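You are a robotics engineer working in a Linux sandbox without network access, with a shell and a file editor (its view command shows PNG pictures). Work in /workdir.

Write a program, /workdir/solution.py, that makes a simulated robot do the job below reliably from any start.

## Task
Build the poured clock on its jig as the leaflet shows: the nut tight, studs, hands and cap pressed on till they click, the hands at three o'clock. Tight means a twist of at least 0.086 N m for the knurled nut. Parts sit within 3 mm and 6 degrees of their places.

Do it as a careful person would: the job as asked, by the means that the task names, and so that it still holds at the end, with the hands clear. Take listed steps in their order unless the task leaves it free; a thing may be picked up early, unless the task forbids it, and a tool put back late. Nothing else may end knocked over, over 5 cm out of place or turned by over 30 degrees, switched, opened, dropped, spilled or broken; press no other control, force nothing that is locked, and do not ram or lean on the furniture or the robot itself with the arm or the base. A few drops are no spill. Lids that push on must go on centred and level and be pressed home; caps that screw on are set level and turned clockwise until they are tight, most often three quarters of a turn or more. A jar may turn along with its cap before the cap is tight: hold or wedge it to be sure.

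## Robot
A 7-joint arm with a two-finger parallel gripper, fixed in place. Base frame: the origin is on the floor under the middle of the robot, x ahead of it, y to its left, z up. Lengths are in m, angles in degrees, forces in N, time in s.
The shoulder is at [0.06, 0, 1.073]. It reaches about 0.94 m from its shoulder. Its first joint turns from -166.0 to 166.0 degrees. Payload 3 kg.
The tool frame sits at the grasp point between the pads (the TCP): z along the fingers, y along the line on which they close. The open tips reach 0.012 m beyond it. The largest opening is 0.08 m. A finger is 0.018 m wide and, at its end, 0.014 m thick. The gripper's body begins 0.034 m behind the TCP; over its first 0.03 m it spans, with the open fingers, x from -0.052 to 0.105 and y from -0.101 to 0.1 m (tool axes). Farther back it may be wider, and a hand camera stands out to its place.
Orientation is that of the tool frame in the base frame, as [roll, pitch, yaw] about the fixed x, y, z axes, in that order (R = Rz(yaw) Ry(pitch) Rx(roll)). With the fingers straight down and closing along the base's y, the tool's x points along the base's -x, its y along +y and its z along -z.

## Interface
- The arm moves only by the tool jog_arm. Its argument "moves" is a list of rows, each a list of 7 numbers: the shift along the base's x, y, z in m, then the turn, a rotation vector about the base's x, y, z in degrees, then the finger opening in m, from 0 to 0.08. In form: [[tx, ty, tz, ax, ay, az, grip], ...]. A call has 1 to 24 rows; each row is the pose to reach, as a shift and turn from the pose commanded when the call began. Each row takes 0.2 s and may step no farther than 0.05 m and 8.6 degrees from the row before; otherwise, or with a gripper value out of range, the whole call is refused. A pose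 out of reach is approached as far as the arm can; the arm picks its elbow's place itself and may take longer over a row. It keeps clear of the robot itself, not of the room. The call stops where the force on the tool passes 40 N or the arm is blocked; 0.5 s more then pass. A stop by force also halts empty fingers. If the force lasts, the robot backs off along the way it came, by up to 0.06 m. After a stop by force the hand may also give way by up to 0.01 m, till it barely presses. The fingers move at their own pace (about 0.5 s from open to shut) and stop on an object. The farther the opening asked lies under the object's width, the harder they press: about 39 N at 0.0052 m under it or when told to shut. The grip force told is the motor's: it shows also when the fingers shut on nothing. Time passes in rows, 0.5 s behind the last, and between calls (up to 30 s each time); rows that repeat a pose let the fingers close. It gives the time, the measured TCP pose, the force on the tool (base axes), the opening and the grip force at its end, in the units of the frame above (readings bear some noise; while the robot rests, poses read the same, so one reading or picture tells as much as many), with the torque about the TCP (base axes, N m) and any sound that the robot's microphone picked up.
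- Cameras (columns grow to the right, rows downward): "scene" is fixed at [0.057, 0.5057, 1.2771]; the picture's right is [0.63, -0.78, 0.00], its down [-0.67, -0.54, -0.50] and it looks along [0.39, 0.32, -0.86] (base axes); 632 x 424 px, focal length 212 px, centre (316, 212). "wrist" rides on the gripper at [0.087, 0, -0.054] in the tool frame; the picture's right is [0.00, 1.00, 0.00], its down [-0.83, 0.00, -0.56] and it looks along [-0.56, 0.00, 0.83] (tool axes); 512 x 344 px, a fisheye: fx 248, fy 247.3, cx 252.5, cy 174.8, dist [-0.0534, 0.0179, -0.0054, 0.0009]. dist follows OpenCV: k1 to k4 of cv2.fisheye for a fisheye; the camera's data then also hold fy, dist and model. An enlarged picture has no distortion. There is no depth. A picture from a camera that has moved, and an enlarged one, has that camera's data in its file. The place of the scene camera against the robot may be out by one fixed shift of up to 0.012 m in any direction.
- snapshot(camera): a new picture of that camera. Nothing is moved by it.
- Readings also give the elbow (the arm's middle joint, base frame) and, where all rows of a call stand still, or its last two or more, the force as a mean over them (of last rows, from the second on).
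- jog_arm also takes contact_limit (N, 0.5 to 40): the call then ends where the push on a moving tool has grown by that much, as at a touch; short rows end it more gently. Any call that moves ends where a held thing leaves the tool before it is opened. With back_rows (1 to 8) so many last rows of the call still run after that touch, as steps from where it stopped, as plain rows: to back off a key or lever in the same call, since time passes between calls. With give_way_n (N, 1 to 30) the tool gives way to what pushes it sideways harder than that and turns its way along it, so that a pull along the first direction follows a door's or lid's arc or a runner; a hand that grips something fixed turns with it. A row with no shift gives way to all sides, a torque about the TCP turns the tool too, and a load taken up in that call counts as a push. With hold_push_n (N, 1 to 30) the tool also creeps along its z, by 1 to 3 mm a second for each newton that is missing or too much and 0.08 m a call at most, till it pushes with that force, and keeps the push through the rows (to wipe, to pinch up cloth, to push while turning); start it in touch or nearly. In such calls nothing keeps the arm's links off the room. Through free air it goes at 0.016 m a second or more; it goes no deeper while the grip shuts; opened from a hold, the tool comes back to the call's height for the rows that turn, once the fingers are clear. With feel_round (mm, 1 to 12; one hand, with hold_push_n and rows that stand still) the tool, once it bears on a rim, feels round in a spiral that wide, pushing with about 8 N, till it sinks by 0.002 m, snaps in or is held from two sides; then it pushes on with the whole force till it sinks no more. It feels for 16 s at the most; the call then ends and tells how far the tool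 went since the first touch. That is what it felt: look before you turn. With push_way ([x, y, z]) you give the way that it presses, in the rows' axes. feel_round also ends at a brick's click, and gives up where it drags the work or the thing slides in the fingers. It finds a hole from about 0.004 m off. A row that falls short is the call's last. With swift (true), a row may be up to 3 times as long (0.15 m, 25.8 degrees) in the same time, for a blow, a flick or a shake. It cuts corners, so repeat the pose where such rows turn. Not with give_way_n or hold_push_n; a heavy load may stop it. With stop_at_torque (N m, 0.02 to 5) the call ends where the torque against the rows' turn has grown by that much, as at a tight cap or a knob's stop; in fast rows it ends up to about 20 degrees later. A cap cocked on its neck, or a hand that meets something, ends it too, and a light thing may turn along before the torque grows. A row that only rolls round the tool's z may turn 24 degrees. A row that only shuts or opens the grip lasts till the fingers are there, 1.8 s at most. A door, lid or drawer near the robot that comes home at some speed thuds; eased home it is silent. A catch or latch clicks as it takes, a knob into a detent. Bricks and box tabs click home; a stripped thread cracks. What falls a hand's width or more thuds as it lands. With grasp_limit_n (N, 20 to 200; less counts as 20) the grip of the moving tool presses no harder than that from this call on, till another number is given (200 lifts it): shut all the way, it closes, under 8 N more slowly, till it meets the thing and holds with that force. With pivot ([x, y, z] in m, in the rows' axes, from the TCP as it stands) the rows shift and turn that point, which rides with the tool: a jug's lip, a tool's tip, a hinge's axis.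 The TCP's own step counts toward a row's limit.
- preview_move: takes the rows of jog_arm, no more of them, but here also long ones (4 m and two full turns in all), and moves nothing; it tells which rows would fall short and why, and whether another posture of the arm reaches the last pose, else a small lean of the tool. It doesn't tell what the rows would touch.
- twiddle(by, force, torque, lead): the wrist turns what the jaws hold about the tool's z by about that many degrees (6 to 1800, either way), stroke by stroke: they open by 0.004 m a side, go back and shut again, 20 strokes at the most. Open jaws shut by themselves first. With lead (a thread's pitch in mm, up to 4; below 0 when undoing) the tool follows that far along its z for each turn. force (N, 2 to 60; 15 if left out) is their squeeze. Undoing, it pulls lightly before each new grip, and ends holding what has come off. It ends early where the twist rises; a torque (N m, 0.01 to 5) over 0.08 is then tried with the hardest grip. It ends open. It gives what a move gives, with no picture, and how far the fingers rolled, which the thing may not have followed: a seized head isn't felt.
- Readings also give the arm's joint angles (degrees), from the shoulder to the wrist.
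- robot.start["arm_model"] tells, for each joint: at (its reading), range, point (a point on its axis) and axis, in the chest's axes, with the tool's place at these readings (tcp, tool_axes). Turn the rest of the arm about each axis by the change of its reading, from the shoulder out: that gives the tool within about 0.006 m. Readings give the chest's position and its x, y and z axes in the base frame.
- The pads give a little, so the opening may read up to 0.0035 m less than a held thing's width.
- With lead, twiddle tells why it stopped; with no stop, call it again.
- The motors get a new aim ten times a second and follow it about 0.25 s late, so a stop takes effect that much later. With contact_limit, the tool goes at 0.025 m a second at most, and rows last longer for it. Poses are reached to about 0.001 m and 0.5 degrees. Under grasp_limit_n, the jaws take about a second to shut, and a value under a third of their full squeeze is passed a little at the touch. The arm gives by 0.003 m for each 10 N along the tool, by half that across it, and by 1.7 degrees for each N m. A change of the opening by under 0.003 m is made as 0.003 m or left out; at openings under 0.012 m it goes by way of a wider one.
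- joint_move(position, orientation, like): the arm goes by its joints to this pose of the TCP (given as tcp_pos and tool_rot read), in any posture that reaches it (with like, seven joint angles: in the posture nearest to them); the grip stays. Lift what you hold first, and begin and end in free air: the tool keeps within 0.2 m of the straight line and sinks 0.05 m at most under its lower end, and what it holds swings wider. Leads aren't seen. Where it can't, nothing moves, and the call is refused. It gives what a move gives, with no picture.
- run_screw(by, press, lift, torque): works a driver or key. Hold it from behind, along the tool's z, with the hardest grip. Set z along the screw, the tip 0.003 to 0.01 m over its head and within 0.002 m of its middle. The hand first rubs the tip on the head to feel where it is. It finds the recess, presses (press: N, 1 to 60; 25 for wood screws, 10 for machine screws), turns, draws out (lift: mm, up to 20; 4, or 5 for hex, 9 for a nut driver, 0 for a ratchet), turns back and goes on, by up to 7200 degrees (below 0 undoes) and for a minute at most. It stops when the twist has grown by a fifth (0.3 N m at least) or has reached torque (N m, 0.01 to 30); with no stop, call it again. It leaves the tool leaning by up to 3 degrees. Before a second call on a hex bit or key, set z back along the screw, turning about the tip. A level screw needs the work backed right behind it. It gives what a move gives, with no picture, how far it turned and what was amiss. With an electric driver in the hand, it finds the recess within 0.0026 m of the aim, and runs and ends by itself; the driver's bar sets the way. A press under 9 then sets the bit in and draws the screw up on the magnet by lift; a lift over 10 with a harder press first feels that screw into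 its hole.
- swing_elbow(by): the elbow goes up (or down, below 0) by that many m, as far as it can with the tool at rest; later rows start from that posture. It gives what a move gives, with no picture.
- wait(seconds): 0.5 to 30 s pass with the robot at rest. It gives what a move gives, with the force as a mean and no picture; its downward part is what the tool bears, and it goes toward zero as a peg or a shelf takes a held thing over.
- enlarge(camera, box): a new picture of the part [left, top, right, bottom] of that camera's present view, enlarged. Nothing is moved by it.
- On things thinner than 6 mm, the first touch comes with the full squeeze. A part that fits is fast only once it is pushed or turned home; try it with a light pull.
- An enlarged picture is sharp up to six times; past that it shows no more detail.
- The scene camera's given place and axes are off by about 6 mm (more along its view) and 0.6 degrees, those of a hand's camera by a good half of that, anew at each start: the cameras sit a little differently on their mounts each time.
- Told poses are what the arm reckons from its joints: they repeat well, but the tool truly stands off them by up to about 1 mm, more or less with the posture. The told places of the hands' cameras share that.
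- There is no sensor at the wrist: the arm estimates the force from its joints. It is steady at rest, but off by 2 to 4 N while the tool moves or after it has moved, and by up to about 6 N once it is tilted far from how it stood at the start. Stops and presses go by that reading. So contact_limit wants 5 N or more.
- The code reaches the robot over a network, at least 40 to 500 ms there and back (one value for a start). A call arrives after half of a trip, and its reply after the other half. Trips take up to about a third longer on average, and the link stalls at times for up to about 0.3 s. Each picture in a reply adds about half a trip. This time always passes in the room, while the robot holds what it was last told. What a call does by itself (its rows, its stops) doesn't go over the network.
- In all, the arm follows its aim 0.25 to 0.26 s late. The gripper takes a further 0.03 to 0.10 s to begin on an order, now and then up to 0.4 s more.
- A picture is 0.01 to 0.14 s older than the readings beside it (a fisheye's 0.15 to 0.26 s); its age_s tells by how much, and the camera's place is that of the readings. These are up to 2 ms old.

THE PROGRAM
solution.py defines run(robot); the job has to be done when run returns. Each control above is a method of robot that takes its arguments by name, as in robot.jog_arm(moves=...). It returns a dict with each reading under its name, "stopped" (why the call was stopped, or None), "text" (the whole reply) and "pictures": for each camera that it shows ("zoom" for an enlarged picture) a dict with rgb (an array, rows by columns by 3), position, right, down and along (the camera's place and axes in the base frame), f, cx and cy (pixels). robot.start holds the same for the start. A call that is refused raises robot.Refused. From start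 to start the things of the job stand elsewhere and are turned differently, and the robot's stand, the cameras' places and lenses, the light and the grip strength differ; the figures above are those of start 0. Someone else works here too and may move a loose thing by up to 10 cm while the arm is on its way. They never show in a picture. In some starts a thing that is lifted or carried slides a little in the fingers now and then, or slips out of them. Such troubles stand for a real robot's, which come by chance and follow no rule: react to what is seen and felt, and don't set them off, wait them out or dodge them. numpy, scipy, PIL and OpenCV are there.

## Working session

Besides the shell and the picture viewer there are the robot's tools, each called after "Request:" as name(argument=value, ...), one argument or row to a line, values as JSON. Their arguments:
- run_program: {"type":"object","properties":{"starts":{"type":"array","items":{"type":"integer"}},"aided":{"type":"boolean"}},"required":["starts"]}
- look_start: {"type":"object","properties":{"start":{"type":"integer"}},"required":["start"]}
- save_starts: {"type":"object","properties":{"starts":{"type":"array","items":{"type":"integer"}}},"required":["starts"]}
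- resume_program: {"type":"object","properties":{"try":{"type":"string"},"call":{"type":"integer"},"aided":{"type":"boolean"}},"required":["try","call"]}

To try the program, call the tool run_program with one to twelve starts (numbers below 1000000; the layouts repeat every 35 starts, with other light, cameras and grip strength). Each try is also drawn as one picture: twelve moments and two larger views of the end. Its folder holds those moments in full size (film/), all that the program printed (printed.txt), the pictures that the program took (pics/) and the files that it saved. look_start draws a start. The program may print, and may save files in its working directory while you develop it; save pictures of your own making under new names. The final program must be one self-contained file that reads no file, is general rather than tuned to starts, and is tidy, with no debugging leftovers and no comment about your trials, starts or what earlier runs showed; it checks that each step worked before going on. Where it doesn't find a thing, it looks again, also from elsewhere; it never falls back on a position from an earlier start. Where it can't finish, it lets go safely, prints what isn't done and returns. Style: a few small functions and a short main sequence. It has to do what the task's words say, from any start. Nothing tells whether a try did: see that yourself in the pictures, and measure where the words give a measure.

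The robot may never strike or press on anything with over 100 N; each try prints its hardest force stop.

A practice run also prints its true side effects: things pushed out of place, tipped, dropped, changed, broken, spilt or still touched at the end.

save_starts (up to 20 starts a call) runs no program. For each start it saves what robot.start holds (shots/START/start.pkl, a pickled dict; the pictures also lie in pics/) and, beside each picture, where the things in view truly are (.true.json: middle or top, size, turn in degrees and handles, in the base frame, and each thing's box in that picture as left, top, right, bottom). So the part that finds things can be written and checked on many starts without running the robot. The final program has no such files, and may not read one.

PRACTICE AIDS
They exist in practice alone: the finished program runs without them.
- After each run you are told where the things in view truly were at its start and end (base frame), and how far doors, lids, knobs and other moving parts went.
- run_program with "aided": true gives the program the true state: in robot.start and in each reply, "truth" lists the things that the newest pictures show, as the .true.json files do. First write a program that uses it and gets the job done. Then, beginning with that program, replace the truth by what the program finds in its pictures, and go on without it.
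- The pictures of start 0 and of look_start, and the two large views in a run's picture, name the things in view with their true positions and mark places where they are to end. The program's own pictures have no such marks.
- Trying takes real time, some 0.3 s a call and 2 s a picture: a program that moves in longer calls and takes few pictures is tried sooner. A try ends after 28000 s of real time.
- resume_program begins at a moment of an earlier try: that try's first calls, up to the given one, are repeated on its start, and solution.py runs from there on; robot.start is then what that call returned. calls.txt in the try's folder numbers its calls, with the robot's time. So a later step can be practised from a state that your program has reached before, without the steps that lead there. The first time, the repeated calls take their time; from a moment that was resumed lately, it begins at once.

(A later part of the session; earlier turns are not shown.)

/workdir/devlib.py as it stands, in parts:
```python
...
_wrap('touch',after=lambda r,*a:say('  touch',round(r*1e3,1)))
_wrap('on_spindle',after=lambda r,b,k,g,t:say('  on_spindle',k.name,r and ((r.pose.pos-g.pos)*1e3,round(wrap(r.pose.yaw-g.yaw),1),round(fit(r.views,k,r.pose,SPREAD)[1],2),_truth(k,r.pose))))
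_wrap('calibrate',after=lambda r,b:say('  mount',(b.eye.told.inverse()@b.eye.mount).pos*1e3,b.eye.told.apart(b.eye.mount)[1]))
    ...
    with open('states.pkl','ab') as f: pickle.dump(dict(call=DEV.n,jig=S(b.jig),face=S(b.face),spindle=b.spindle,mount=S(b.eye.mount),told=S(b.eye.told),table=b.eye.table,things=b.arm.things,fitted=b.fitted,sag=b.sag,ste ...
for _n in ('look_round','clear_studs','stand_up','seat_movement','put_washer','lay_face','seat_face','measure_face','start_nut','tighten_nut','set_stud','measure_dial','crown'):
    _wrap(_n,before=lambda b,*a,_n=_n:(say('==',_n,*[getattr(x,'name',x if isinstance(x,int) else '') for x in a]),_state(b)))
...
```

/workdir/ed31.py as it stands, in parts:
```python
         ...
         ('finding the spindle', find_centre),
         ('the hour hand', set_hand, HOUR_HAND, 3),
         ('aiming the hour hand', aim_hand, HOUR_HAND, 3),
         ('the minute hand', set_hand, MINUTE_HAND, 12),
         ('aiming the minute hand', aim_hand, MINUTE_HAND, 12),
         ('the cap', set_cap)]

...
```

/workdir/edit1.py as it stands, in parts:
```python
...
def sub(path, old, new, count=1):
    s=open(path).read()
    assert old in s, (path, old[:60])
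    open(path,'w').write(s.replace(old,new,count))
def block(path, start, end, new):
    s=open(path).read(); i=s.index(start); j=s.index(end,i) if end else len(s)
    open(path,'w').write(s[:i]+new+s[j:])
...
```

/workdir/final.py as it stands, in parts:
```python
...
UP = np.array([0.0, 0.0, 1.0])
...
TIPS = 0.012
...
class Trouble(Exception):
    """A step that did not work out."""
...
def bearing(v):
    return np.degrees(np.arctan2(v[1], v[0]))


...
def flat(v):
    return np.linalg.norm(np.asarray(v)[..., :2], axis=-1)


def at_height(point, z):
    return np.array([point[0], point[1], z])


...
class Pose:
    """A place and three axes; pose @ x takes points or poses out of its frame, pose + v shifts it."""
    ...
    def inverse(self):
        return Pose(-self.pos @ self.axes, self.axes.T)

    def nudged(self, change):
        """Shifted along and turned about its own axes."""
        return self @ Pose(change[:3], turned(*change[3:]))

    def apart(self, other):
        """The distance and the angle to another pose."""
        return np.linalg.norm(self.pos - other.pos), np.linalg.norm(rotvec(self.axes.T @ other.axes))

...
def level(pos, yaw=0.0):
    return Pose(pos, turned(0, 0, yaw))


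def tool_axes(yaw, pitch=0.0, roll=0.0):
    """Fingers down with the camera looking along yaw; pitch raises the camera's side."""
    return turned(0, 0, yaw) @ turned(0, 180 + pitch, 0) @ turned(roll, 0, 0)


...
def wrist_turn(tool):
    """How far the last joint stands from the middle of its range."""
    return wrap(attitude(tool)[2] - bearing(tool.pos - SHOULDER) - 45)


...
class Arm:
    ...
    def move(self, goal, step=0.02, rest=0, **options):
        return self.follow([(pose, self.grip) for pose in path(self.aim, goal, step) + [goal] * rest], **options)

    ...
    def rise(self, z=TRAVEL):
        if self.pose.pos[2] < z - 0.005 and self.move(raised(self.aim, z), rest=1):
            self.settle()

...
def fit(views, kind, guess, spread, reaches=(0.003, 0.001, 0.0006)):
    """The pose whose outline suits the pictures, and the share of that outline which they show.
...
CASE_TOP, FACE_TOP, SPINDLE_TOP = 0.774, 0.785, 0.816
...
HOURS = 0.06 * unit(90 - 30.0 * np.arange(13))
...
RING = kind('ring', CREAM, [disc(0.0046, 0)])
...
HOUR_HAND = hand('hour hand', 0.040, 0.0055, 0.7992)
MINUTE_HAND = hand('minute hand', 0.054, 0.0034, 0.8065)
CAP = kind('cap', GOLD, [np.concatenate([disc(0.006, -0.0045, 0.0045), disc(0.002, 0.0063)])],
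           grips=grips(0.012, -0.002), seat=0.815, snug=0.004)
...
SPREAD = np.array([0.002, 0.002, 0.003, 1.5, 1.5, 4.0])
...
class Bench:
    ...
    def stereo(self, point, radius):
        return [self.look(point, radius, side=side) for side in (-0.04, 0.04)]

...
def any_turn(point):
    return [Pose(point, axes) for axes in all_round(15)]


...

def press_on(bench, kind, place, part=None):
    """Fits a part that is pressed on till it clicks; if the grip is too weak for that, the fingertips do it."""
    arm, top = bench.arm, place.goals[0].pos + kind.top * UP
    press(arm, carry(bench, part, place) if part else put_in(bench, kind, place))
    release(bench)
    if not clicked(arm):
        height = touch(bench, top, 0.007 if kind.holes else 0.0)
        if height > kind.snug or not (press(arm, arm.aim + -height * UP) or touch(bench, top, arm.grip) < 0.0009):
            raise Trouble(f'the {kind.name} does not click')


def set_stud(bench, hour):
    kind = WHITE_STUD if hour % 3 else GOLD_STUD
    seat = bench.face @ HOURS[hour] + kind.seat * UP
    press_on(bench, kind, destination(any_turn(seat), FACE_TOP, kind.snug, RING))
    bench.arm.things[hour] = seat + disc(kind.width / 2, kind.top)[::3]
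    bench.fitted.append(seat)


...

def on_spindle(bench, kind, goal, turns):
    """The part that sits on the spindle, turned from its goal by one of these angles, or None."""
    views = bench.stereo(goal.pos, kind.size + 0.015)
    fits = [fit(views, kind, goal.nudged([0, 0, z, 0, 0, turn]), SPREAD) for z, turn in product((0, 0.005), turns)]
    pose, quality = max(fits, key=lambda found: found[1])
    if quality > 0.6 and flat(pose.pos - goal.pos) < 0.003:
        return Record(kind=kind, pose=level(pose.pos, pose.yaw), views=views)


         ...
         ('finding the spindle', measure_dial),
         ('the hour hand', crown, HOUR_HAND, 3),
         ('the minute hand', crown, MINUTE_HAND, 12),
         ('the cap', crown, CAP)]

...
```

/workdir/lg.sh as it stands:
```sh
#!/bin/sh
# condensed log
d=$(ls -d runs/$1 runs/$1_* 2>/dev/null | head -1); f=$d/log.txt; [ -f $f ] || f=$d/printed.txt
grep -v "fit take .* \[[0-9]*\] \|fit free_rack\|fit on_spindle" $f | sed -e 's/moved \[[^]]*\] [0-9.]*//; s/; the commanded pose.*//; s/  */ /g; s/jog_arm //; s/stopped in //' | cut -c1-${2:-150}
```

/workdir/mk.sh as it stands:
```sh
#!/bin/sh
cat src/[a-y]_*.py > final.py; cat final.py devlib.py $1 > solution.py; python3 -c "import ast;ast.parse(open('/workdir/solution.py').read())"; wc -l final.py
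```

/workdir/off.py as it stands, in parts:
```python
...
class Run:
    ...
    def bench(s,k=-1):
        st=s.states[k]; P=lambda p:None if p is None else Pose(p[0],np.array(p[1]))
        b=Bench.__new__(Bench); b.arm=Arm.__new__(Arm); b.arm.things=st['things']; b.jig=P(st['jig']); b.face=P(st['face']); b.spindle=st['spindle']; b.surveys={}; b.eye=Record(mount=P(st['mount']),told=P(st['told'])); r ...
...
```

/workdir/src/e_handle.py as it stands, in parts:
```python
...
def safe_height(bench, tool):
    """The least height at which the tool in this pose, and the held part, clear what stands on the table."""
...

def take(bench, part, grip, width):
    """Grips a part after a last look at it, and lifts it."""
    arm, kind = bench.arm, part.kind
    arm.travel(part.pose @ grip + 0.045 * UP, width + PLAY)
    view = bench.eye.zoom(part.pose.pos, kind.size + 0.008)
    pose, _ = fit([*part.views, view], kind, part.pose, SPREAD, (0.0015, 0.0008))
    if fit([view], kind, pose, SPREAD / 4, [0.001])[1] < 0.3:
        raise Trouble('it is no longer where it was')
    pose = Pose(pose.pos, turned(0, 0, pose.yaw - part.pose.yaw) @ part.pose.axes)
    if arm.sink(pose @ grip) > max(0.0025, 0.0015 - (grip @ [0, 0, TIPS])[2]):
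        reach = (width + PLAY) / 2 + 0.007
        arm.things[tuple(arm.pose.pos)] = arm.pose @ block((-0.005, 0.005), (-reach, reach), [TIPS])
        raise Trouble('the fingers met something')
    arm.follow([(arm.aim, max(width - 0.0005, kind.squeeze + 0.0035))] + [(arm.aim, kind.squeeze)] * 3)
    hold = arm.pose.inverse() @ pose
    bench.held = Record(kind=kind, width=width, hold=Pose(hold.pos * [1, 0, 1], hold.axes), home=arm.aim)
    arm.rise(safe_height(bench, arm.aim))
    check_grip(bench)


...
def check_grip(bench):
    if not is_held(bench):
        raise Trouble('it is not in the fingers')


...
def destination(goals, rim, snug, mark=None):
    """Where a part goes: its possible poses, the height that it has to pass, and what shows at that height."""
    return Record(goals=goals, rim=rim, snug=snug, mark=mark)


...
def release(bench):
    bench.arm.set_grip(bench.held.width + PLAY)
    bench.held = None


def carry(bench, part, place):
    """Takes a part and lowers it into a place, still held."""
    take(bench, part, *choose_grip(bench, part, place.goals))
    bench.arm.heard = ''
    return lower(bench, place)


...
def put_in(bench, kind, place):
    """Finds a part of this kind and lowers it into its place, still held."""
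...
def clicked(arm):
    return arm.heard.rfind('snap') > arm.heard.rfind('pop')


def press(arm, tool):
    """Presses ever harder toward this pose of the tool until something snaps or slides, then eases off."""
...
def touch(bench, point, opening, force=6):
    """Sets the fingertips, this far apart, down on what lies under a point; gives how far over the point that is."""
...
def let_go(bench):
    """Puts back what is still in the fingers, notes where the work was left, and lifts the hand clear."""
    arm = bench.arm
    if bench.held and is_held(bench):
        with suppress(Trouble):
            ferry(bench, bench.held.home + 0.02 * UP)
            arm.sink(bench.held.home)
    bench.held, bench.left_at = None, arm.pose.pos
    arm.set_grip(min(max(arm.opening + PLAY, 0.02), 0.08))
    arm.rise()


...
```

View /workdir/pics/m.png

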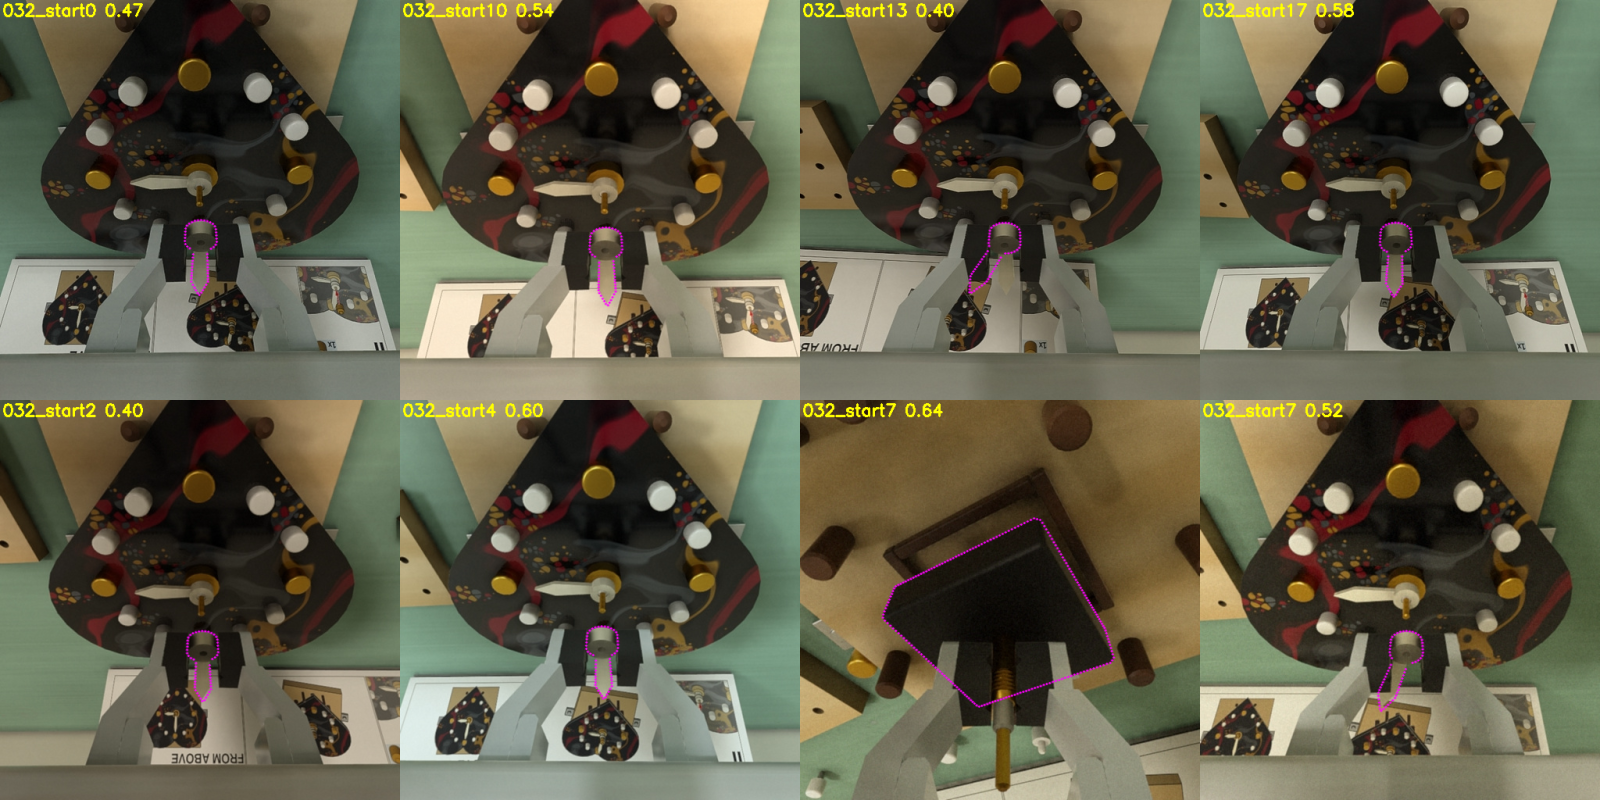

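```bash
cd /workdir && cat edit1.py && cat > ed38.py <<'E'
from edit1 import *
sub(E,'''def take(bench, part, grip, width):
    """Grips a part after a last look at it, and lifts it."""''','''def grasp(bench, part, grip, width):
    """Grips a part after a last look at it."""''')
sub(E,'''    arm.rise(safe_height(bench, arm.aim))
    check_grip(bench)
''','''

def take(bench, part, grip, width):
    grasp(bench, part, grip, width)
    bench.arm.rise(safe_height(bench, bench.arm.aim))
    check_grip(bench)
''')
sub(E,"""    bench.arm.heard = ''
""","")
sub(E,"""    bench.left_at = None
    for _ in range(5):""","""    bench.left_at, bench.arm.heard = None, ''
    for _ in range(5):""")
block(F,'def press_on(','def set_stud(','''def press_home(bench, tool):
    """Presses the held part on till it clicks; if the grip is too weak for that, the fingertips do it."""
    arm, kind = bench.arm, bench.held.kind
    top = tool @ bench.held.hold.pos + kind.top * UP
    press(arm, tool)
    release(bench)
    if not clicked(arm):
        height = touch(bench, top, 0.007 if kind.holes else 0.0)
        if height > kind.snug or not (press(arm, arm.aim + -height * UP) or touch(bench, top, arm.grip) < 0.0009):
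            raise Trouble(f'the {kind.name} does not click')


''')
sub(F,"""    press_on(bench, kind, destination(any_turn(seat), FACE_TOP, kind.snug, RING))""",
"""    press_home(bench, put_in(bench, kind, destination(any_turn(seat), FACE_TOP, kind.snug, RING)))""")
block(F,'def on_spindle(','STEPS = ','''def on_spindle(bench, kind, goal):
    """The part that sits on the spindle about as its goal has it, or None."""
    views, turns = bench.stereo(goal.pos, kind.size + 0.015), [0] if kind is CAP else range(-40, 41, 5)
    fits = [fit(views, kind, goal.nudged([0, 0, z, 0, 0, turn]), SPREAD) for z, turn in product((0, 0.005), turns)]
    pose, quality = max(fits, key=lambda found: found[1])
    if quality > 0.55 and flat(pose.pos - goal.pos) < 0.003:
        return Record(kind=kind, pose=level(pose.pos, pose.yaw), views=views)


def check_seat(bench, kind, goal):
    part = on_spindle(bench, kind, goal)
    if not part or part.pose.apart(goal)[0] > 0.003 or part.pose.apart(goal)[1] > 6:
        raise Trouble(f'the {kind.name} does not sit as it should')
    bench.face = level(at_height(part.pose.pos, 0), bench.face.yaw)


def point_hand(bench, part, goal):
    """Grips a hand that sits loose on the spindle and turns it to its hour; gives the tool's pose for its seat."""
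    arm, ways = bench.arm, [Pose((TIPS - 0.0025) * UP, tool_axes(turn)) for turn in (0, 180)]
    grasp(bench, part, min(ways, key=lambda grip: abs(wrist_turn(goal @ grip))), part.kind.width)
    check_grip(bench)
    hub = arm.aim @ bench.held.hold.pos
    arm.move(Pose(hub, goal.axes) @ bench.held.hold.inverse(), rest=1)
    return arm.aim + (goal.pos[2] - hub[2]) * UP


def set_hand(bench, kind, hour):
    """A hand that has clicked no longer turns, so it is first laid on loose and looked at."""
    goal = bench.face @ level(kind.seat * UP, bearing(HOURS[hour]))
    part = bench.left_at is not None and on_spindle(bench, kind, goal)
    if not part and not clicked(bench.arm):
        put_in(bench, kind, destination([goal], SPINDLE_TOP, kind.snug))
        release(bench)
        part = on_spindle(bench, kind, goal)
    if part and not clicked(bench.arm):
        press_home(bench, point_hand(bench, part, goal))
    check_seat(bench, kind, goal)


def set_cap(bench):
    goal = bench.face + CAP.seat * UP
    if not clicked(bench.arm):
        press_home(bench, put_in(bench, CAP, destination(any_turn(goal.pos), SPINDLE_TOP, CAP.snug)))
    check_seat(bench, CAP, goal)


''')
sub(F,"crown, HOUR_HAND","set_hand, HOUR_HAND")
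sub(F,"crown, MINUTE_HAND","set_hand, MINUTE_HAND")
sub(F,"crown, CAP)","set_cap)")
E
python3 ed38.py && sed -i "s/_wrap('on_spindle',after=lambda r,b,k,g,t:/_wrap('on_spindle',after=lambda r,b,k,g:/; s/'measure_dial','crown')/'measure_dial','set_hand','set_cap')/" devlib.py && sed -i 's/fit take \.\*/fit grasp .*/' lg.sh && ./mk.sh && sed -n '/^def grasp/,/^def take_aim/p' src/e_handle.py
```

```text
import re
def sub(path, old, new, count=1):
    s=open(path).read()
    assert old in s, (path, old[:60])
    open(path,'w').write(s.replace(old,new,count))
def block(path, start, end, new):
    s=open(path).read(); i=s.index(start); j=s.index(end,i) if end else len(s)
    open(path,'w').write(s[:i]+new+s[j:])
A,B,C,D,E,F=[f'/workdir/src/{n}.py' for n in 'a_base b_see c_kit d_find e_handle f_steps'.split()]
1305 final.py
def grasp(bench, part, grip, width):
    """Grips a part after a last look at it."""
    arm, kind = bench.arm, part.kind
    arm.travel(part.pose @ grip + 0.045 * UP, width + PLAY)
    view = bench.eye.zoom(part.pose.pos, kind.size + 0.008)
    pose, _ = fit([*part.views, view], kind, part.pose, SPREAD, (0.0015, 0.0008))
    if fit([view], kind, pose, SPREAD / 4, [0.001])[1] < 0.3:
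        raise Trouble('it is no longer where it was')
    pose = Pose(pose.pos, turned(0, 0, pose.yaw - part.pose.yaw) @ part.pose.axes)
    if arm.sink(pose @ grip) > max(0.0025, 0.0015 - (grip @ [0, 0, TIPS])[2]):
        reach = (width + PLAY) / 2 + 0.007
        arm.things[tuple(arm.pose.pos)] = arm.pose @ block((-0.005, 0.005), (-reach, reach), [TIPS])
        raise Trouble('the fingers met something')
    arm.follow([(arm.aim, max(width - 0.0005, kind.squeeze + 0.0035))] + [(arm.aim, kind.squeeze)] * 3)
    hold = arm.pose.inverse() @ pose
    bench.held = Record(kind=kind, width=width, hold=Pose(hold.pos * [1, 0, 1], hold.axes), home=arm.aim)


def take(bench, part, grip, width):
    grasp(bench, part, grip, width)
    bench.arm.rise(safe_height(bench, bench.arm.aim))
    check_grip(bench)


def is_held(bench):
    arm, width, kind = bench.arm, bench.held.width, bench.held.kind
    least = max(min(width, kind.width) - 0.0045, kind.squeeze + 0.0007)
    return least < arm.opening < width + 0.002 and 'left the tool' not in str(arm.reply['stopped'])


def check_grip(bench):
    if not is_held(bench):
        raise Trouble('it is not in the fingers')


def take_aim(bench, goal, place):
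```

Request:
run_program(
  starts=[35,36,38,39,41,44,48,52,75,82,85,86],
  aided=true,
)

```text
start 35: the program ran to its end; ended at 2023 s after 946 calls; force stops 0; side effects: none; picture: runs/037_start35/film.png
truly, at the start (base frame, m): clock movement middle [0.196, 0.361, 0.769], turned 120.0 degrees; heart clock face middle [0.145, 0.674, 0.776], turned -61.0 degrees; rubber washer middle [0.422, 0.179, 0.758], turned 131.0 degrees; brass washer middle [0.461, 0.133, 0.758], turned 131.0 degrees; gold hour stud middle [0.373, 0.443, 0.752], turned -68.0 degrees; gold hour stud middle [0.424, 0.426, 0.748], turned -3.0 degrees; gold hour stud middle [0.381, 0.284, 0.755], turned 138.0 degrees; gold hour stud middle [0.406, 0.261, 0.755], turned 138.0 degrees; white hour stud middle [0.411, 0.461, 0.748], turned 143.0 degrees; white hour stud middle [0.379, 0.33, 0.755], turned 138.0 degrees; white hour stud middle [0.403, 0.308, 0.755], turned 138.0 degrees; white hour stud middle [0.428, 0.286, 0.755], turned 138.0 degrees; white hour stud middle [0.516, 0.438, 0.748], turned -48.0 degrees; white hour stud middle [0.505, 0.496, 0.748], turned -2.0 degrees; white hour stud middle [0.557, 0.446, 0.748], turned 76.0 degrees; white hour stud middle [0.45, 0.311, 0.755], turned 138.0 degrees
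truly, at the end (base frame, m): clock movement middle [0.315, 0.526, 0.787], turned -45.0 degrees; heart clock face middle [0.303, 0.515, 0.781], turned -46.0 degrees; gold hour stud middle [0.265, 0.477, 0.786], turned -127.0 degrees; gold hour stud middle [0.265, 0.562, 0.786], turned 26.0 degrees; gold hour stud middle [0.35, 0.561, 0.786], turned -173.0 degrees; gold hour stud middle [0.349, 0.476, 0.786], turned 142.0 degrees; white hour stud middle [0.291, 0.461, 0.786], turned -21.0 degrees; white hour stud middle [0.322, 0.461, 0.786], turned -173.0 degrees; white hour stud middle [0.366, 0.534, 0.786], turned -144.0 degrees; white hour stud middle [0.25, 0.535, 0.786], turned -81.0 degrees; white hour stud middle [0.323, 0.577, 0.786], turned 74.0 degrees; white hour stud middle [0.292, 0.577, 0.786], turned 76.0 degrees; white hour stud middle [0.365, 0.503, 0.786], turned 151.0 degrees; knurled nut middle [0.307, 0.519, 0.79], turned 138.0 degrees; hour hand middle [0.319, 0.507, 0.8], turned -45.0 degrees; minute hand middle [0.59, 0.211, 0.746], turned -54.0 degrees
[670] set_hand: it is not in the fingers
[745] set_hand: the fingers met something
[814] set_hand: the fingers met something
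[867] set_hand: the fingers met something
[942] set_hand: the fingers met something
[944] Stopped at the minute hand: set_hand failed again and again. Not done: the minute hand, the cap

start 36: the program ran to its end; ended at 251 s after 171 calls; force stops 0; side effects: none; picture: runs/037_start36/film.png
truly, at the start (base frame, m): clock movement middle [0.283, 0.473, 0.769], turned -103.0 degrees; heart clock face middle [0.114, 0.82, 0.776], turned -63.0 degrees; rubber washer middle [0.441, 0.384, 0.758], turned 146.0 degrees; brass washer middle [0.491, 0.351, 0.758], turned 146.0 degrees; gold hour stud middle [0.349, 0.624, 0.752], turned -108.0 degrees; gold hour stud middle [0.328, 0.538, 0.748], turned -94.0 degrees; gold hour stud middle [0.416, 0.534, 0.755], turned 135.0 degrees; gold hour stud middle [0.439, 0.511, 0.755], turned 135.0 degrees; white hour stud middle [0.393, 0.604, 0.755], turned 135.0 degrees; white hour stud middle [0.416, 0.581, 0.755], turned 135.0 degrees; white hour stud middle [0.439, 0.558, 0.755], turned 135.0 degrees; white hour stud middle [0.463, 0.534, 0.755], turned 135.0 degrees; white hour stud middle [0.42, 0.707, 0.748], turned 77.0 degrees; white hour stud middle [0.46, 0.716, 0.748], turned 103.0 degrees; white hour stud middle [0.452, 0.665, 0.748], turned 135.0 degrees; white hour stud middle [0.526, 0.595, 0.748], turned 111.0 degrees
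truly, at the end (base frame, m): clock movement middle [0.279, 0.704, 0.787], turned -45.0 degrees; heart clock face middle [0.114, 0.82, 0.776], turned -63.0 degrees; rubber washer middle [0.441, 0.384, 0.758], turned 146.0 degrees; brass washer middle [0.491, 0.351, 0.758], turned 146.0 degrees; gold hour stud middle [0.487, 0.558, 0.755], turned 162.0 degrees; gold hour stud middle [0.328, 0.538, 0.748], turned -94.0 degrees; gold hour stud middle [0.416, 0.534, 0.755], turned 135.0 degrees; gold hour stud middle [0.439, 0.511, 0.755], turned 135.0 degrees; white hour stud middle [0.393, 0.604, 0.755], turned 135.0 degrees; white hour stud middle [0.416, 0.581, 0.755], turned 135.0 degrees; white hour stud middle [0.439, 0.558, 0.755], turned 135.0 degrees; white hour stud middle [0.463, 0.534, 0.755], turned 135.0 degrees; white hour stud middle [0.42, 0.707, 0.748], turned 77.0 degrees; white hour stud middle [0.46, 0.716, 0.748], turned 103.0 degrees; white hour stud middle [0.452, 0.665, 0.748], turned 135.0 degrees; white hour stud middle [0.526, 0.595, 0.748], turned 111.0 degrees
[104] clear_studs: the rack shows no free hole
[121] clear_studs: the rack shows no free hole
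[138] clear_studs: the rack shows no free hole
[155] clear_studs: the rack shows no free hole
[168] clear_studs: the rack shows no free hole
[169] Stopped at clearing the jig: clear_studs failed again and again. Not done: clearing the jig, the rubber washer

start 38: the program ran to its end; ended at 1288 s after 650 calls; force stops 0; side effects: none; picture: runs/037_start38/film.png
truly, at the start (base frame, m): clock movement middle [0.475, 0.019, 0.769], turned 11.0 degrees; heart clock face middle [0.642, 0.358, 0.776], turned -73.0 degrees; rubber washer middle [0.488, -0.174, 0.758], turned 88.0 degrees; brass washer middle [0.486, -0.234, 0.758], turned 88.0 degrees; gold hour stud middle [0.594, 0.05, 0.748], turned 134.0 degrees; gold hour stud middle [0.555, -0.039, 0.755], turned 89.0 degrees; gold hour stud middle [0.554, -0.072, 0.755], turned 89.0 degrees; gold hour stud middle [0.554, -0.105, 0.755], turned 89.0 degrees; white hour stud middle [0.588, -0.04, 0.755], turned 89.0 degrees; white hour stud middle [0.587, -0.073, 0.755], turned 89.0 degrees; white hour stud middle [0.704, -0.121, 0.748], turned -78.0 degrees; white hour stud middle [0.62, -0.073, 0.755], turned 89.0 degrees; white hour stud middle [0.67, -0.016, 0.748], turned -1.0 degrees; knurled nut middle [0.538, -0.176, 0.761], turned 88.0 degrees; hour hand middle [0.587, -0.189, 0.76], turned -92.0 degrees; minute hand middle [0.634, -0.244, 0.76], turned -92.0 degrees
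truly, at the end (base frame, m): heart clock face middle [0.629, 0.15, 0.781], turned -92.0 degrees; gold hour stud middle [0.637, 0.21, 0.786], turned 30.0 degrees; gold hour stud middle [0.575, 0.152, 0.786], turned 133.0 degrees; gold hour stud middle [0.634, 0.09, 0.786], turned 120.0 degrees; gold hour stud middle [0.695, 0.148, 0.786], turned 126.0 degrees; white hour stud middle [0.664, 0.097, 0.786], turned -9.0 degrees; white hour stud middle [0.607, 0.203, 0.786], turned 119.0 degrees; white hour stud middle [0.583, 0.121, 0.786], turned 104.0 degrees; white hour stud middle [0.686, 0.119, 0.786], turned -32.0 degrees; white hour stud middle [0.604, 0.099, 0.786], turned 74.0 degrees; white hour stud middle [0.688, 0.179, 0.786], turned -169.0 degrees; white hour stud middle [0.584, 0.181, 0.786], turned 150.0 degrees; white hour stud middle [0.667, 0.201, 0.786], turned 14.0 degrees; knurled nut middle [0.636, 0.151, 0.79], turned 112.0 degrees; hour hand middle [0.635, 0.134, 0.8], turned -91.0 degrees; minute hand middle [0.659, 0.15, 0.807], turned -91.0 degrees
[619] set_cap: it slipped out of the fingers

start 39: the program ran to its end; ended at 314 s after 159 calls; force stops 0; side effects: none; picture: runs/037_start39/film.png
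truly, at the start (base frame, m): clock movement middle [0.121, 0.428, 0.769], turned -97.0 degrees; heart clock face middle [0.042, 0.677, 0.776], turned -68.0 degrees; rubber washer middle [0.406, 0.125, 0.758], turned 136.0 degrees; brass washer middle [0.45, 0.084, 0.758], turned 136.0 degrees; gold hour stud middle [0.362, 0.353, 0.755], turned 136.0 degrees; gold hour stud middle [0.305, 0.348, 0.748], turned -1.0 degrees; gold hour stud middle [0.409, 0.307, 0.755], turned 136.0 degrees; gold hour stud middle [0.433, 0.284, 0.755], turned 136.0 degrees; white hour stud middle [0.467, 0.416, 0.748], turned -48.0 degrees; white hour stud middle [0.408, 0.354, 0.755], turned 136.0 degrees; white hour stud middle [0.442, 0.451, 0.748], turned 103.0 degrees; white hour stud middle [0.456, 0.308, 0.755], turned 136.0 degrees; white hour stud middle [0.381, 0.437, 0.748], turned -50.0 degrees; white hour stud middle [0.408, 0.554, 0.748], turned -112.0 degrees; white hour stud middle [0.532, 0.413, 0.748], turned -154.0 degrees; white hour stud middle [0.508, 0.358, 0.748], turned -122.0 degrees
truly, at the end (base frame, m): clock movement middle [0.279, 0.491, 0.791], turned -46.0 degrees; heart clock face middle [0.042, 0.677, 0.776], turned -68.0 degrees; rubber washer middle [0.406, 0.125, 0.758], turned 136.0 degrees; gold hour stud middle [0.362, 0.353, 0.755], turned 136.0 degrees; gold hour stud middle [0.305, 0.348, 0.748], turned -1.0 degrees; gold hour stud middle [0.409, 0.307, 0.755], turned 136.0 degrees; gold hour stud middle [0.433, 0.284, 0.755], turned 136.0 degrees; white hour stud middle [0.467, 0.416, 0.748], turned -48.0 degrees; white hour stud middle [0.408, 0.354, 0.755], turned 136.0 degrees; white hour stud middle [0.442, 0.451, 0.748],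 turned 103.0 degrees; white hour stud middle [0.456, 0.308, 0.755], turned 136.0 degrees; white hour stud middle [0.381, 0.437, 0.748], turned -50.0 degrees; white hour stud middle [0.408, 0.554, 0.748], turned -112.0 degrees; white hour stud middle [0.532, 0.413, 0.748], turned -154.0 degrees; white hour stud middle [0.508, 0.358, 0.748], turned -122.0 degrees; knurled nut middle [0.441, 0.161, 0.761], turned 136.0 degrees
[73] seat_movement: it is not down in the nest
[126] seat_movement: it did not find its way in
[138] seat_movement: it is no longer where it was
[147] seat_movement: it is no longer where it was
[156] seat_movement: it is no longer where it was
[157] Stopped at the movement: seat_movement failed again and again. Not done: the movement, clearing the jig, the r

start 41: the program ran to its end; ended at 1337 s after 645 calls; force stops 0; side effects: none; picture: runs/037_start41/film.png
truly, at the start (base frame, m): clock movement middle [0.472, 0.307, 0.769], turned 146.0 degrees; heart clock face middle [0.578, 0.503, 0.776], turned -91.0 degrees; rubber washer middle [0.45, -0.115, 0.758], turned 87.0 degrees; brass washer middle [0.447, -0.175, 0.758], turned 87.0 degrees; gold hour stud middle [0.496, 0.092, 0.748], turned 155.0 degrees; gold hour stud middle [0.593, 0.099, 0.748], turned -41.0 degrees; gold hour stud middle [0.622, -0.017, 0.755], turned 90.0 degrees; gold hour stud middle [0.622, -0.05, 0.755], turned 90.0 degrees; knurled nut middle [0.5, -0.118, 0.761], turned 87.0 degrees; hour hand middle [0.55, -0.132, 0.76], turned -93.0 degrees; minute hand middle [0.595, -0.188, 0.76], turned -93.0 degrees; centre cap middle [0.497, -0.178, 0.763], turned 87.0 degrees; stud rack middle [0.655, 0.0, 0.747], turned -90.0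 degrees; parts board middle [0.533, -0.15, 0.75], turned -93.0 degrees
truly, at the end (base frame, m): heart clock face middle [0.63, 0.2, 0.781], turned -92.0 degrees; gold hour stud middle [0.696, 0.198, 0.786], turned 150.0 degrees; gold hour stud middle [0.638, 0.26, 0.786], turned -86.0 degrees; gold hour stud middle [0.576, 0.202, 0.786], turned 128.0 degrees; gold hour stud middle [0.634, 0.14, 0.786], turned 135.0 degrees; white hour stud middle [0.583, 0.172, 0.786], turned 102.0 degrees; white hour stud middle [0.664, 0.147, 0.786], turned 151.0 degrees; white hour stud middle [0.687, 0.168, 0.786], turned 120.0 degrees; white hour stud middle [0.608, 0.253, 0.786], turned 135.0 degrees; white hour stud middle [0.689, 0.228, 0.786], turned -127.0 degrees; white hour stud middle [0.604, 0.149, 0.786], turned 90.0 degrees; white hour stud middle [0.668, 0.251, 0.786], turned -11.0 degrees; white hour stud middle [0.585, 0.232, 0.786], turned 150.0 degrees; knurled nut middle [0.635, 0.2, 0.79], turned 92.0 degrees; hour hand middle [0.634, 0.183, 0.8], turned -92.0 degrees; minute hand middle [0.659, 0.199, 0.807], turned -92.0 degrees

start 44: the program ran to its end; ended at 1710 s after 1004 calls; force stops 1, the hardest at 40 N; side effects: none; picture: runs/037_start44/film.png
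truly, at the start (base frame, m): clock movement middle [0.147, 0.443, 0.769], turned 146.0 degrees; heart clock face middle [0.112, 0.683, 0.776], turned -43.0 degrees; rubber washer middle [0.435, 0.231, 0.758], turned 136.0 degrees; brass washer middle [0.478, 0.189, 0.758], turned 136.0 degrees; gold hour stud middle [0.399, 0.493, 0.748], turned -77.0 degrees; gold hour stud middle [0.304, 0.361, 0.755], turned 100.0 degrees; gold hour stud middle [0.309, 0.328, 0.755], turned 100.0 degrees; gold hour stud middle [0.315, 0.296, 0.755], turned 100.0 degrees; white hour stud middle [0.436, 0.518, 0.748], turned -143.0 degrees; white hour stud middle [0.45, 0.552, 0.748], turned -102.0 degrees; white hour stud middle [0.44, 0.428, 0.748], turned 67.0 degrees; white hour stud middle [0.444, 0.591, 0.748], turned 131.0 degrees; white hour stud middle [0.369, 0.372, 0.755], turned 100.0 degrees; white hour stud middle [0.375, 0.339, 0.755], turned 100.0 degrees; knurled nut middle [0.469, 0.267, 0.761], turned 136.0 degrees; hour hand middle [0.512, 0.295, 0.76], turned -44.0 degrees
truly, at the end (base frame, m): clock movement middle [0.279, 0.561, 0.787], turned -45.0 degrees; heart clock face middle [0.268, 0.551, 0.781], turned -46.0 degrees; gold hour stud middle [0.229, 0.513, 0.786], turned -58.0 degrees; gold hour stud middle [0.231, 0.598, 0.786], turned 98.0 degrees; gold hour stud middle [0.314, 0.511, 0.786], turned 84.0 degrees; gold hour stud middle [0.316, 0.596, 0.786], turned 9.0 degrees; white hour stud middle [0.215, 0.572, 0.786], turned -128.0 degrees; white hour stud middle [0.331, 0.569, 0.786], turned -94.0 degrees; white hour stud middle [0.33, 0.538, 0.786], turned 68.0 degrees; white hour stud middle [0.258, 0.613, 0.786], turned 144.0 degrees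; white hour stud middle [0.287, 0.497, 0.786], turned 84.0 degrees; white hour stud middle [0.255, 0.497, 0.786], turned -157.0 degrees; white hour stud middle [0.214, 0.541, 0.786], turned 89.0 degrees; knurled nut middle [0.272, 0.554, 0.79], turned 134.0 degrees; hour hand middle [0.512, 0.295, 0.76], turned -44.0 degrees; minute hand middle [0.584, 0.293, 0.76], turned -44.0 degrees
[441] set_stud: it is no longer where it was
[538] set_stud: no white stud was found
[633] set_stud: no white stud was found
[740] set_stud: no white stud was found
[867] set_stud: no white stud was found
[1002] set_stud: no white stud was found
[1003] Stopped at the stud at 11: set_stud failed again and again. Not done: the stud at 11, finding the spindle, the

start 48: the program ran to its end; ended at 1533 s after 774 calls; force stops 2, the hardest at 40 N; side effects: none; picture: runs/037_start48/film.png
truly, at the start (base frame, m): clock movement middle [0.104, 0.485, 0.769], turned -84.0 degrees; heart clock face middle [0.028, 0.738, 0.776], turned -83.0 degrees; rubber washer middle [0.344, 0.264, 0.758], turned 132.0 degrees; gold hour stud middle [0.275, 0.489, 0.748], turned -92.0 degrees; gold hour stud middle [0.404, 0.405, 0.755], turned 135.0 degrees; knurled nut middle [0.381, 0.298, 0.761], turned 132.0 degrees; hour hand middle [0.426, 0.323, 0.76], turned -48.0 degrees; minute hand middle [0.498, 0.316, 0.76], turned -48.0 degrees
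truly, at the end (base frame, m): heart clock face middle [0.233, 0.587, 0.781], turned -47.0 degrees; gold hour stud middle [0.194, 0.55, 0.786], turned 131.0 degrees; gold hour stud middle [0.281, 0.632, 0.786], turned -149.0 degrees; gold hour stud middle [0.278, 0.547, 0.786], turned 9.0 degrees; gold hour stud middle [0.196, 0.634, 0.786], turned 165.0 degrees; white hour stud middle [0.296, 0.605, 0.786], turned 164.0 degrees; white hour stud middle [0.251, 0.533, 0.786], turned 89.0 degrees; white hour stud middle [0.179, 0.577, 0.786], turned 119.0 degrees; white hour stud middle [0.18, 0.608, 0.786], turned 164.0 degrees; white hour stud middle [0.295, 0.574, 0.786], turned -27.0 degrees; white hour stud middle [0.22, 0.533, 0.786], turned 177.0 degrees; white hour stud middle [0.223, 0.649, 0.786], turned 89.0 degrees; white hour stud middle [0.254, 0.648, 0.786], turned -120.0 degrees; knurled nut middle [0.237, 0.591, 0.79], turned 152.0 degrees; hour hand middle [0.248, 0.579, 0.8], turned -46.0 degrees; minute hand middle [0.255, 0.607, 0.807], turned -49.0 degrees
[145] put_washer: it slipped out of the fingers
[227] put_washer: it slipped out of the fingers
[640] set_hand: it slipped out of the fingers
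[678] set_hand: it slipped out of the fingers

start 52: the program ran to its end; ended at 1426 s after 705 calls; force stops 0; side effects: none; picture: runs/037_start52/film.png
truly, at the start (base frame, m): clock movement middle [0.168, 0.56, 0.769], turned -135.0 degrees; heart clock face middle [0.078, 0.813, 0.776], turned -58.0 degrees; rubber washer middle [0.373, 0.331, 0.758], turned 130.0 degrees; brass washer middle [0.412, 0.285, 0.758], turned 130.0 degrees; gold hour stud middle [0.297, 0.571, 0.748], turned 83.0 degrees; gold hour stud middle [0.356, 0.612, 0.747], turned 45.0 degrees; gold hour stud middle [0.325, 0.465, 0.748], turned -166.0 degrees; gold hour stud middle [0.439, 0.511, 0.755], turned 135.0 degrees; white hour stud middle [0.375, 0.758, 0.748], turned -110.0 degrees; white hour stud middle [0.416, 0.581, 0.755], turned 135.0 degrees; white hour stud middle [0.439, 0.558, 0.755], turned 135.0 degrees; white hour stud middle [0.529, 0.594, 0.748], turned -125.0 degrees; white hour stud middle [0.46, 0.705, 0.748], turned 41.0 degrees; white hour stud middle [0.403, 0.675, 0.748], turned 130.0 degrees; white hour stud middle [0.463, 0.581, 0.755], turned 135.0 degrees; white hour stud middle [0.483, 0.661, 0.748], turned 34.0 degrees
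truly, at the end (base frame, m): heart clock face middle [0.269, 0.693, 0.781], turned -48.0 degrees; gold hour stud middle [0.229, 0.657, 0.786], turned -55.0 degrees; gold hour stud middle [0.314, 0.653, 0.786], turned 93.0 degrees; gold hour stud middle [0.233, 0.742, 0.786], turned -166.0 degrees; gold hour stud middle [0.317, 0.738, 0.786], turned 107.0 degrees; white hour stud middle [0.215, 0.685, 0.786], turned 100.0 degrees; white hour stud middle [0.255, 0.64, 0.786], turned -104.0 degrees; white hour stud middle [0.33, 0.679, 0.786], turned 106.0 degrees; white hour stud middle [0.26, 0.756, 0.786], turned -127.0 degrees; white hour stud middle [0.216, 0.716, 0.786], turned 46.0 degrees; white hour stud middle [0.286, 0.639, 0.786], turned 71.0 degrees; white hour stud middle [0.332, 0.71, 0.786], turned 166.0 degrees; white hour stud middle [0.291, 0.755, 0.786], turned 124.0 degrees; knurled nut middle [0.272, 0.697, 0.79], turned 145.0 degrees; hour hand middle [0.283, 0.685, 0.8], turned -48.0 degrees; minute hand middle [0.29, 0.713, 0.807], turned -48.0 degrees

start 75: the program ran to its end; ended at 1327 s after 654 calls; force stops 0; side effects: none; picture: runs/037_start75/film.png
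truly, at the start (base frame, m): clock movement middle [0.192, 0.476, 0.769], turned 17.0 degrees; heart clock face middle [0.063, 0.765, 0.776], turned -48.0 degrees; rubber washer middle [0.42, 0.262, 0.758], turned 126.0 degrees; gold hour stud middle [0.379, 0.471, 0.755], turned 131.0 degrees; gold hour stud middle [0.401, 0.447, 0.755], turned 131.0 degrees; gold hour stud middle [0.423, 0.422, 0.755], turned 131.0 degrees; gold hour stud middle [0.444, 0.397, 0.755], turned 131.0 degrees; knurled nut middle [0.46, 0.292, 0.761], turned 126.0 degrees; hour hand middle [0.507, 0.312, 0.76], turned -54.0 degrees; minute hand middle [0.578, 0.297, 0.76], turned -54.0 degrees; stud rack middle [0.437, 0.456, 0.747], turned -49.0 degrees; face rest middle [0.068, 0.769, 0.756], turned -42.0 degrees
truly, at the end (base frame, m): heart clock face middle [0.304, 0.587, 0.781], turned -46.0 degrees; gold hour stud middle [0.265, 0.549, 0.786], turned 128.0 degrees; gold hour stud middle [0.351, 0.633, 0.786], turned 82.0 degrees; gold hour stud middle [0.35, 0.548, 0.786], turned 83.0 degrees; gold hour stud middle [0.266, 0.634, 0.786], turned 162.0 degrees; white hour stud middle [0.323, 0.533, 0.786], turned -135.0 degrees; white hour stud middle [0.25, 0.607, 0.786], turned 60.0 degrees; white hour stud middle [0.25, 0.576, 0.786], turned -22.0 degrees; white hour stud middle [0.366, 0.606, 0.786], turned 91.0 degrees; white hour stud middle [0.324, 0.649, 0.786], turned 82.0 degrees; white hour stud middle [0.366, 0.575, 0.786], turned 129.0 degrees; white hour stud middle [0.293, 0.649, 0.786], turned -178.0 degrees; white hour stud middle [0.292, 0.533, 0.786], turned -14.0 degrees; knurled nut middle [0.308, 0.591, 0.79], turned 143.0 degrees; hour hand middle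 [0.319, 0.579, 0.8], turned -45.0 degrees; minute hand middle [0.324, 0.607, 0.807], turned -45.0 degrees

start 82: the program ran to its end; ended at 1653 s after 674 calls; force stops 0; side effects: none; picture: runs/037_start82/film.png
truly, at the start (base frame, m): clock movement middle [-0.002, 0.697, 0.769], turned 64.0 degrees; heart clock face middle [0.146, 0.796, 0.776], turned -47.0 degrees; rubber washer middle [0.382, 0.247, 0.758], turned 138.0 degrees; knurled nut middle [0.415, 0.285, 0.761], turned 138.0 degrees; hour hand middle [0.457, 0.314, 0.76], turned -42.0 degrees; minute hand middle [0.53, 0.314, 0.76], turned -42.0 degrees; face rest middle [0.15, 0.8, 0.756], turned -41.0 degrees
truly, at the end (base frame, m): heart clock face middle [0.268, 0.623, 0.781], turned -46.0 degrees; gold hour stud middle [0.231, 0.67, 0.786], turned 135.0 degrees; gold hour stud middle [0.314, 0.584, 0.786], turned 84.0 degrees; gold hour stud middle [0.316, 0.669, 0.786], turned 99.0 degrees; gold hour stud middle [0.23, 0.586, 0.786], turned 146.0 degrees; white hour stud middle [0.258, 0.685, 0.786], turned 115.0 degrees; white hour stud middle [0.256, 0.569, 0.786], turned 146.0 degrees; white hour stud middle [0.215, 0.644, 0.786], turned -154.0 degrees; white hour stud middle [0.33, 0.611, 0.786], turned 84.0 degrees; white hour stud middle [0.215, 0.613, 0.786], turned -165.0 degrees; white hour stud middle [0.331, 0.642, 0.786], turned 156.0 degrees; white hour stud middle [0.289, 0.685, 0.786], turned 77.0 degrees; white hour stud middle [0.287, 0.569, 0.786], turned 162.0 degrees; knurled nut middle [0.272, 0.626, 0.79], turned 140.0 degrees; hour hand middle [0.284, 0.615, 0.8], turned -46.0 degrees; minute hand middle [0.289, 0.643,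 0.807], turned -46.0 degrees

start 85: the program ran to its end; ended at 1355 s after 615 calls; force stops 0; side effects: none; picture: runs/037_start85/film.png
truly, at the start (base frame, m): clock movement middle [0.167, 0.394, 0.769], turned -14.0 degrees; heart clock face middle [-0.035, 0.745, 0.776], turned -44.0 degrees; rubber washer middle [0.309, 0.246, 0.758], turned 140.0 degrees; gold hour stud middle [0.263, 0.475, 0.755], turned 135.0 degrees; gold hour stud middle [0.269, 0.338, 0.748], turned 81.0 degrees; knurled nut middle [0.342, 0.284, 0.761], turned 140.0 degrees; hour hand middle [0.383, 0.315, 0.76], turned -40.0 degrees; minute hand middle [0.455, 0.317, 0.76], turned -40.0 degrees; face rest middle [-0.031, 0.749, 0.756], turned -38.0 degrees
truly, at the end (base frame, m): heart clock face middle [0.162, 0.586, 0.781], turned -46.0 degrees; gold hour stud middle [0.208, 0.547, 0.786], turned 138.0 degrees; gold hour stud middle [0.123, 0.548, 0.786], turned -80.0 degrees; gold hour stud middle [0.125, 0.633, 0.786], turned 112.0 degrees; gold hour stud middle [0.209, 0.632, 0.786], turned 137.0 degrees; white hour stud middle [0.224, 0.574, 0.786], turned 150.0 degrees; white hour stud middle [0.108, 0.575, 0.786], turned 22.0 degrees; white hour stud middle [0.181, 0.532, 0.786], turned 90.0 degrees; white hour stud middle [0.15, 0.532, 0.786], turned -74.0 degrees; white hour stud middle [0.152, 0.648, 0.786], turned -2.0 degrees; white hour stud middle [0.109, 0.606, 0.786], turned -45.0 degrees; white hour stud middle [0.224, 0.605, 0.786], turned 150.0 degrees; white hour stud middle [0.183, 0.648, 0.786], turned 176.0 degrees; knurled nut middle [0.166, 0.59, 0.79], turned 170.0 degrees; hour hand middle [0.177, 0.578,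 0.8], turned -46.0 degrees; minute hand middle [0.183, 0.606, 0.807], turned -46.0 degrees

start 86: the program ran to its end; ended at 1263 s after 594 calls; force stops 1, the hardest at 40 N; side effects: none; picture: runs/037_start86/film.png
truly, at the start (base frame, m): clock movement middle [0.428, 0.531, 0.769], turned -51.0 degrees; heart clock face middle [0.598, 0.519, 0.776], turned -88.0 degrees; rubber washer middle [0.419, -0.063, 0.758], turned 89.0 degrees; brass washer middle [0.418, -0.123, 0.758], turned 89.0 degrees; gold hour stud middle [0.447, 0.093, 0.755], turned 89.0 degrees; gold hour stud middle [0.447, 0.06, 0.755], turned 89.0 degrees; gold hour stud middle [0.446, 0.027, 0.755], turned 89.0 degrees; gold hour stud middle [0.446, -0.006, 0.755], turned 89.0 degrees; white hour stud middle [0.479, 0.027, 0.755], turned 89.0 degrees; white hour stud middle [0.556, 0.076, 0.748], turned 32.0 degrees; knurled nut middle [0.469, -0.064, 0.761], turned 89.0 degrees; hour hand middle [0.519, -0.076, 0.76], turned -91.0 degrees; minute hand middle [0.567, -0.13, 0.76], turned -91.0 degrees; centre cap middle [0.468, -0.124, 0.763], turned 89.0 degrees; stud rack middle [0.479, 0.043, 0.747], turned -91.0 degrees; parts board middle [0.502, -0.094, 0.75], turned -91.0 degrees
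truly, at the end (base frame, m): heart clock face middle [0.579, 0.249, 0.781], turned -92.0 degrees; gold hour stud middle [0.525, 0.251, 0.786], turned 74.0 degrees; gold hour stud middle [0.583, 0.189, 0.786], turned 44.0 degrees; gold hour stud middle [0.645, 0.247, 0.786], turned 54.0 degrees; gold hour stud middle [0.587, 0.309, 0.786], turned 119.0 degrees; white hour stud middle [0.617, 0.3, 0.786], turned 73.0 degrees; white hour stud middle [0.638, 0.277, 0.786], turned 20.0 degrees; white hour stud middle [0.557, 0.302, 0.786], turned 44.0 degrees; white hour stud middle [0.613, 0.196, 0.786], turned 15.0 degrees; white hour stud middle [0.532, 0.221, 0.786], turned 152.0 degrees; white hour stud middle [0.553, 0.198, 0.786], turned 82.0 degrees; white hour stud middle [0.534, 0.281, 0.786], turned 162.0 degrees; white hour stud middle [0.636, 0.217, 0.786], turned 90.0 degrees; knurled nut middle [0.585, 0.25, 0.79], turned 108.0 degrees; hour hand middle [0.584, 0.233, 0.8], turned -91.0 degrees; minute hand middle [0.608, 0.249, 0.807], turned -92.0 degrees
[165] put_washer: it does not lie on its seat
```

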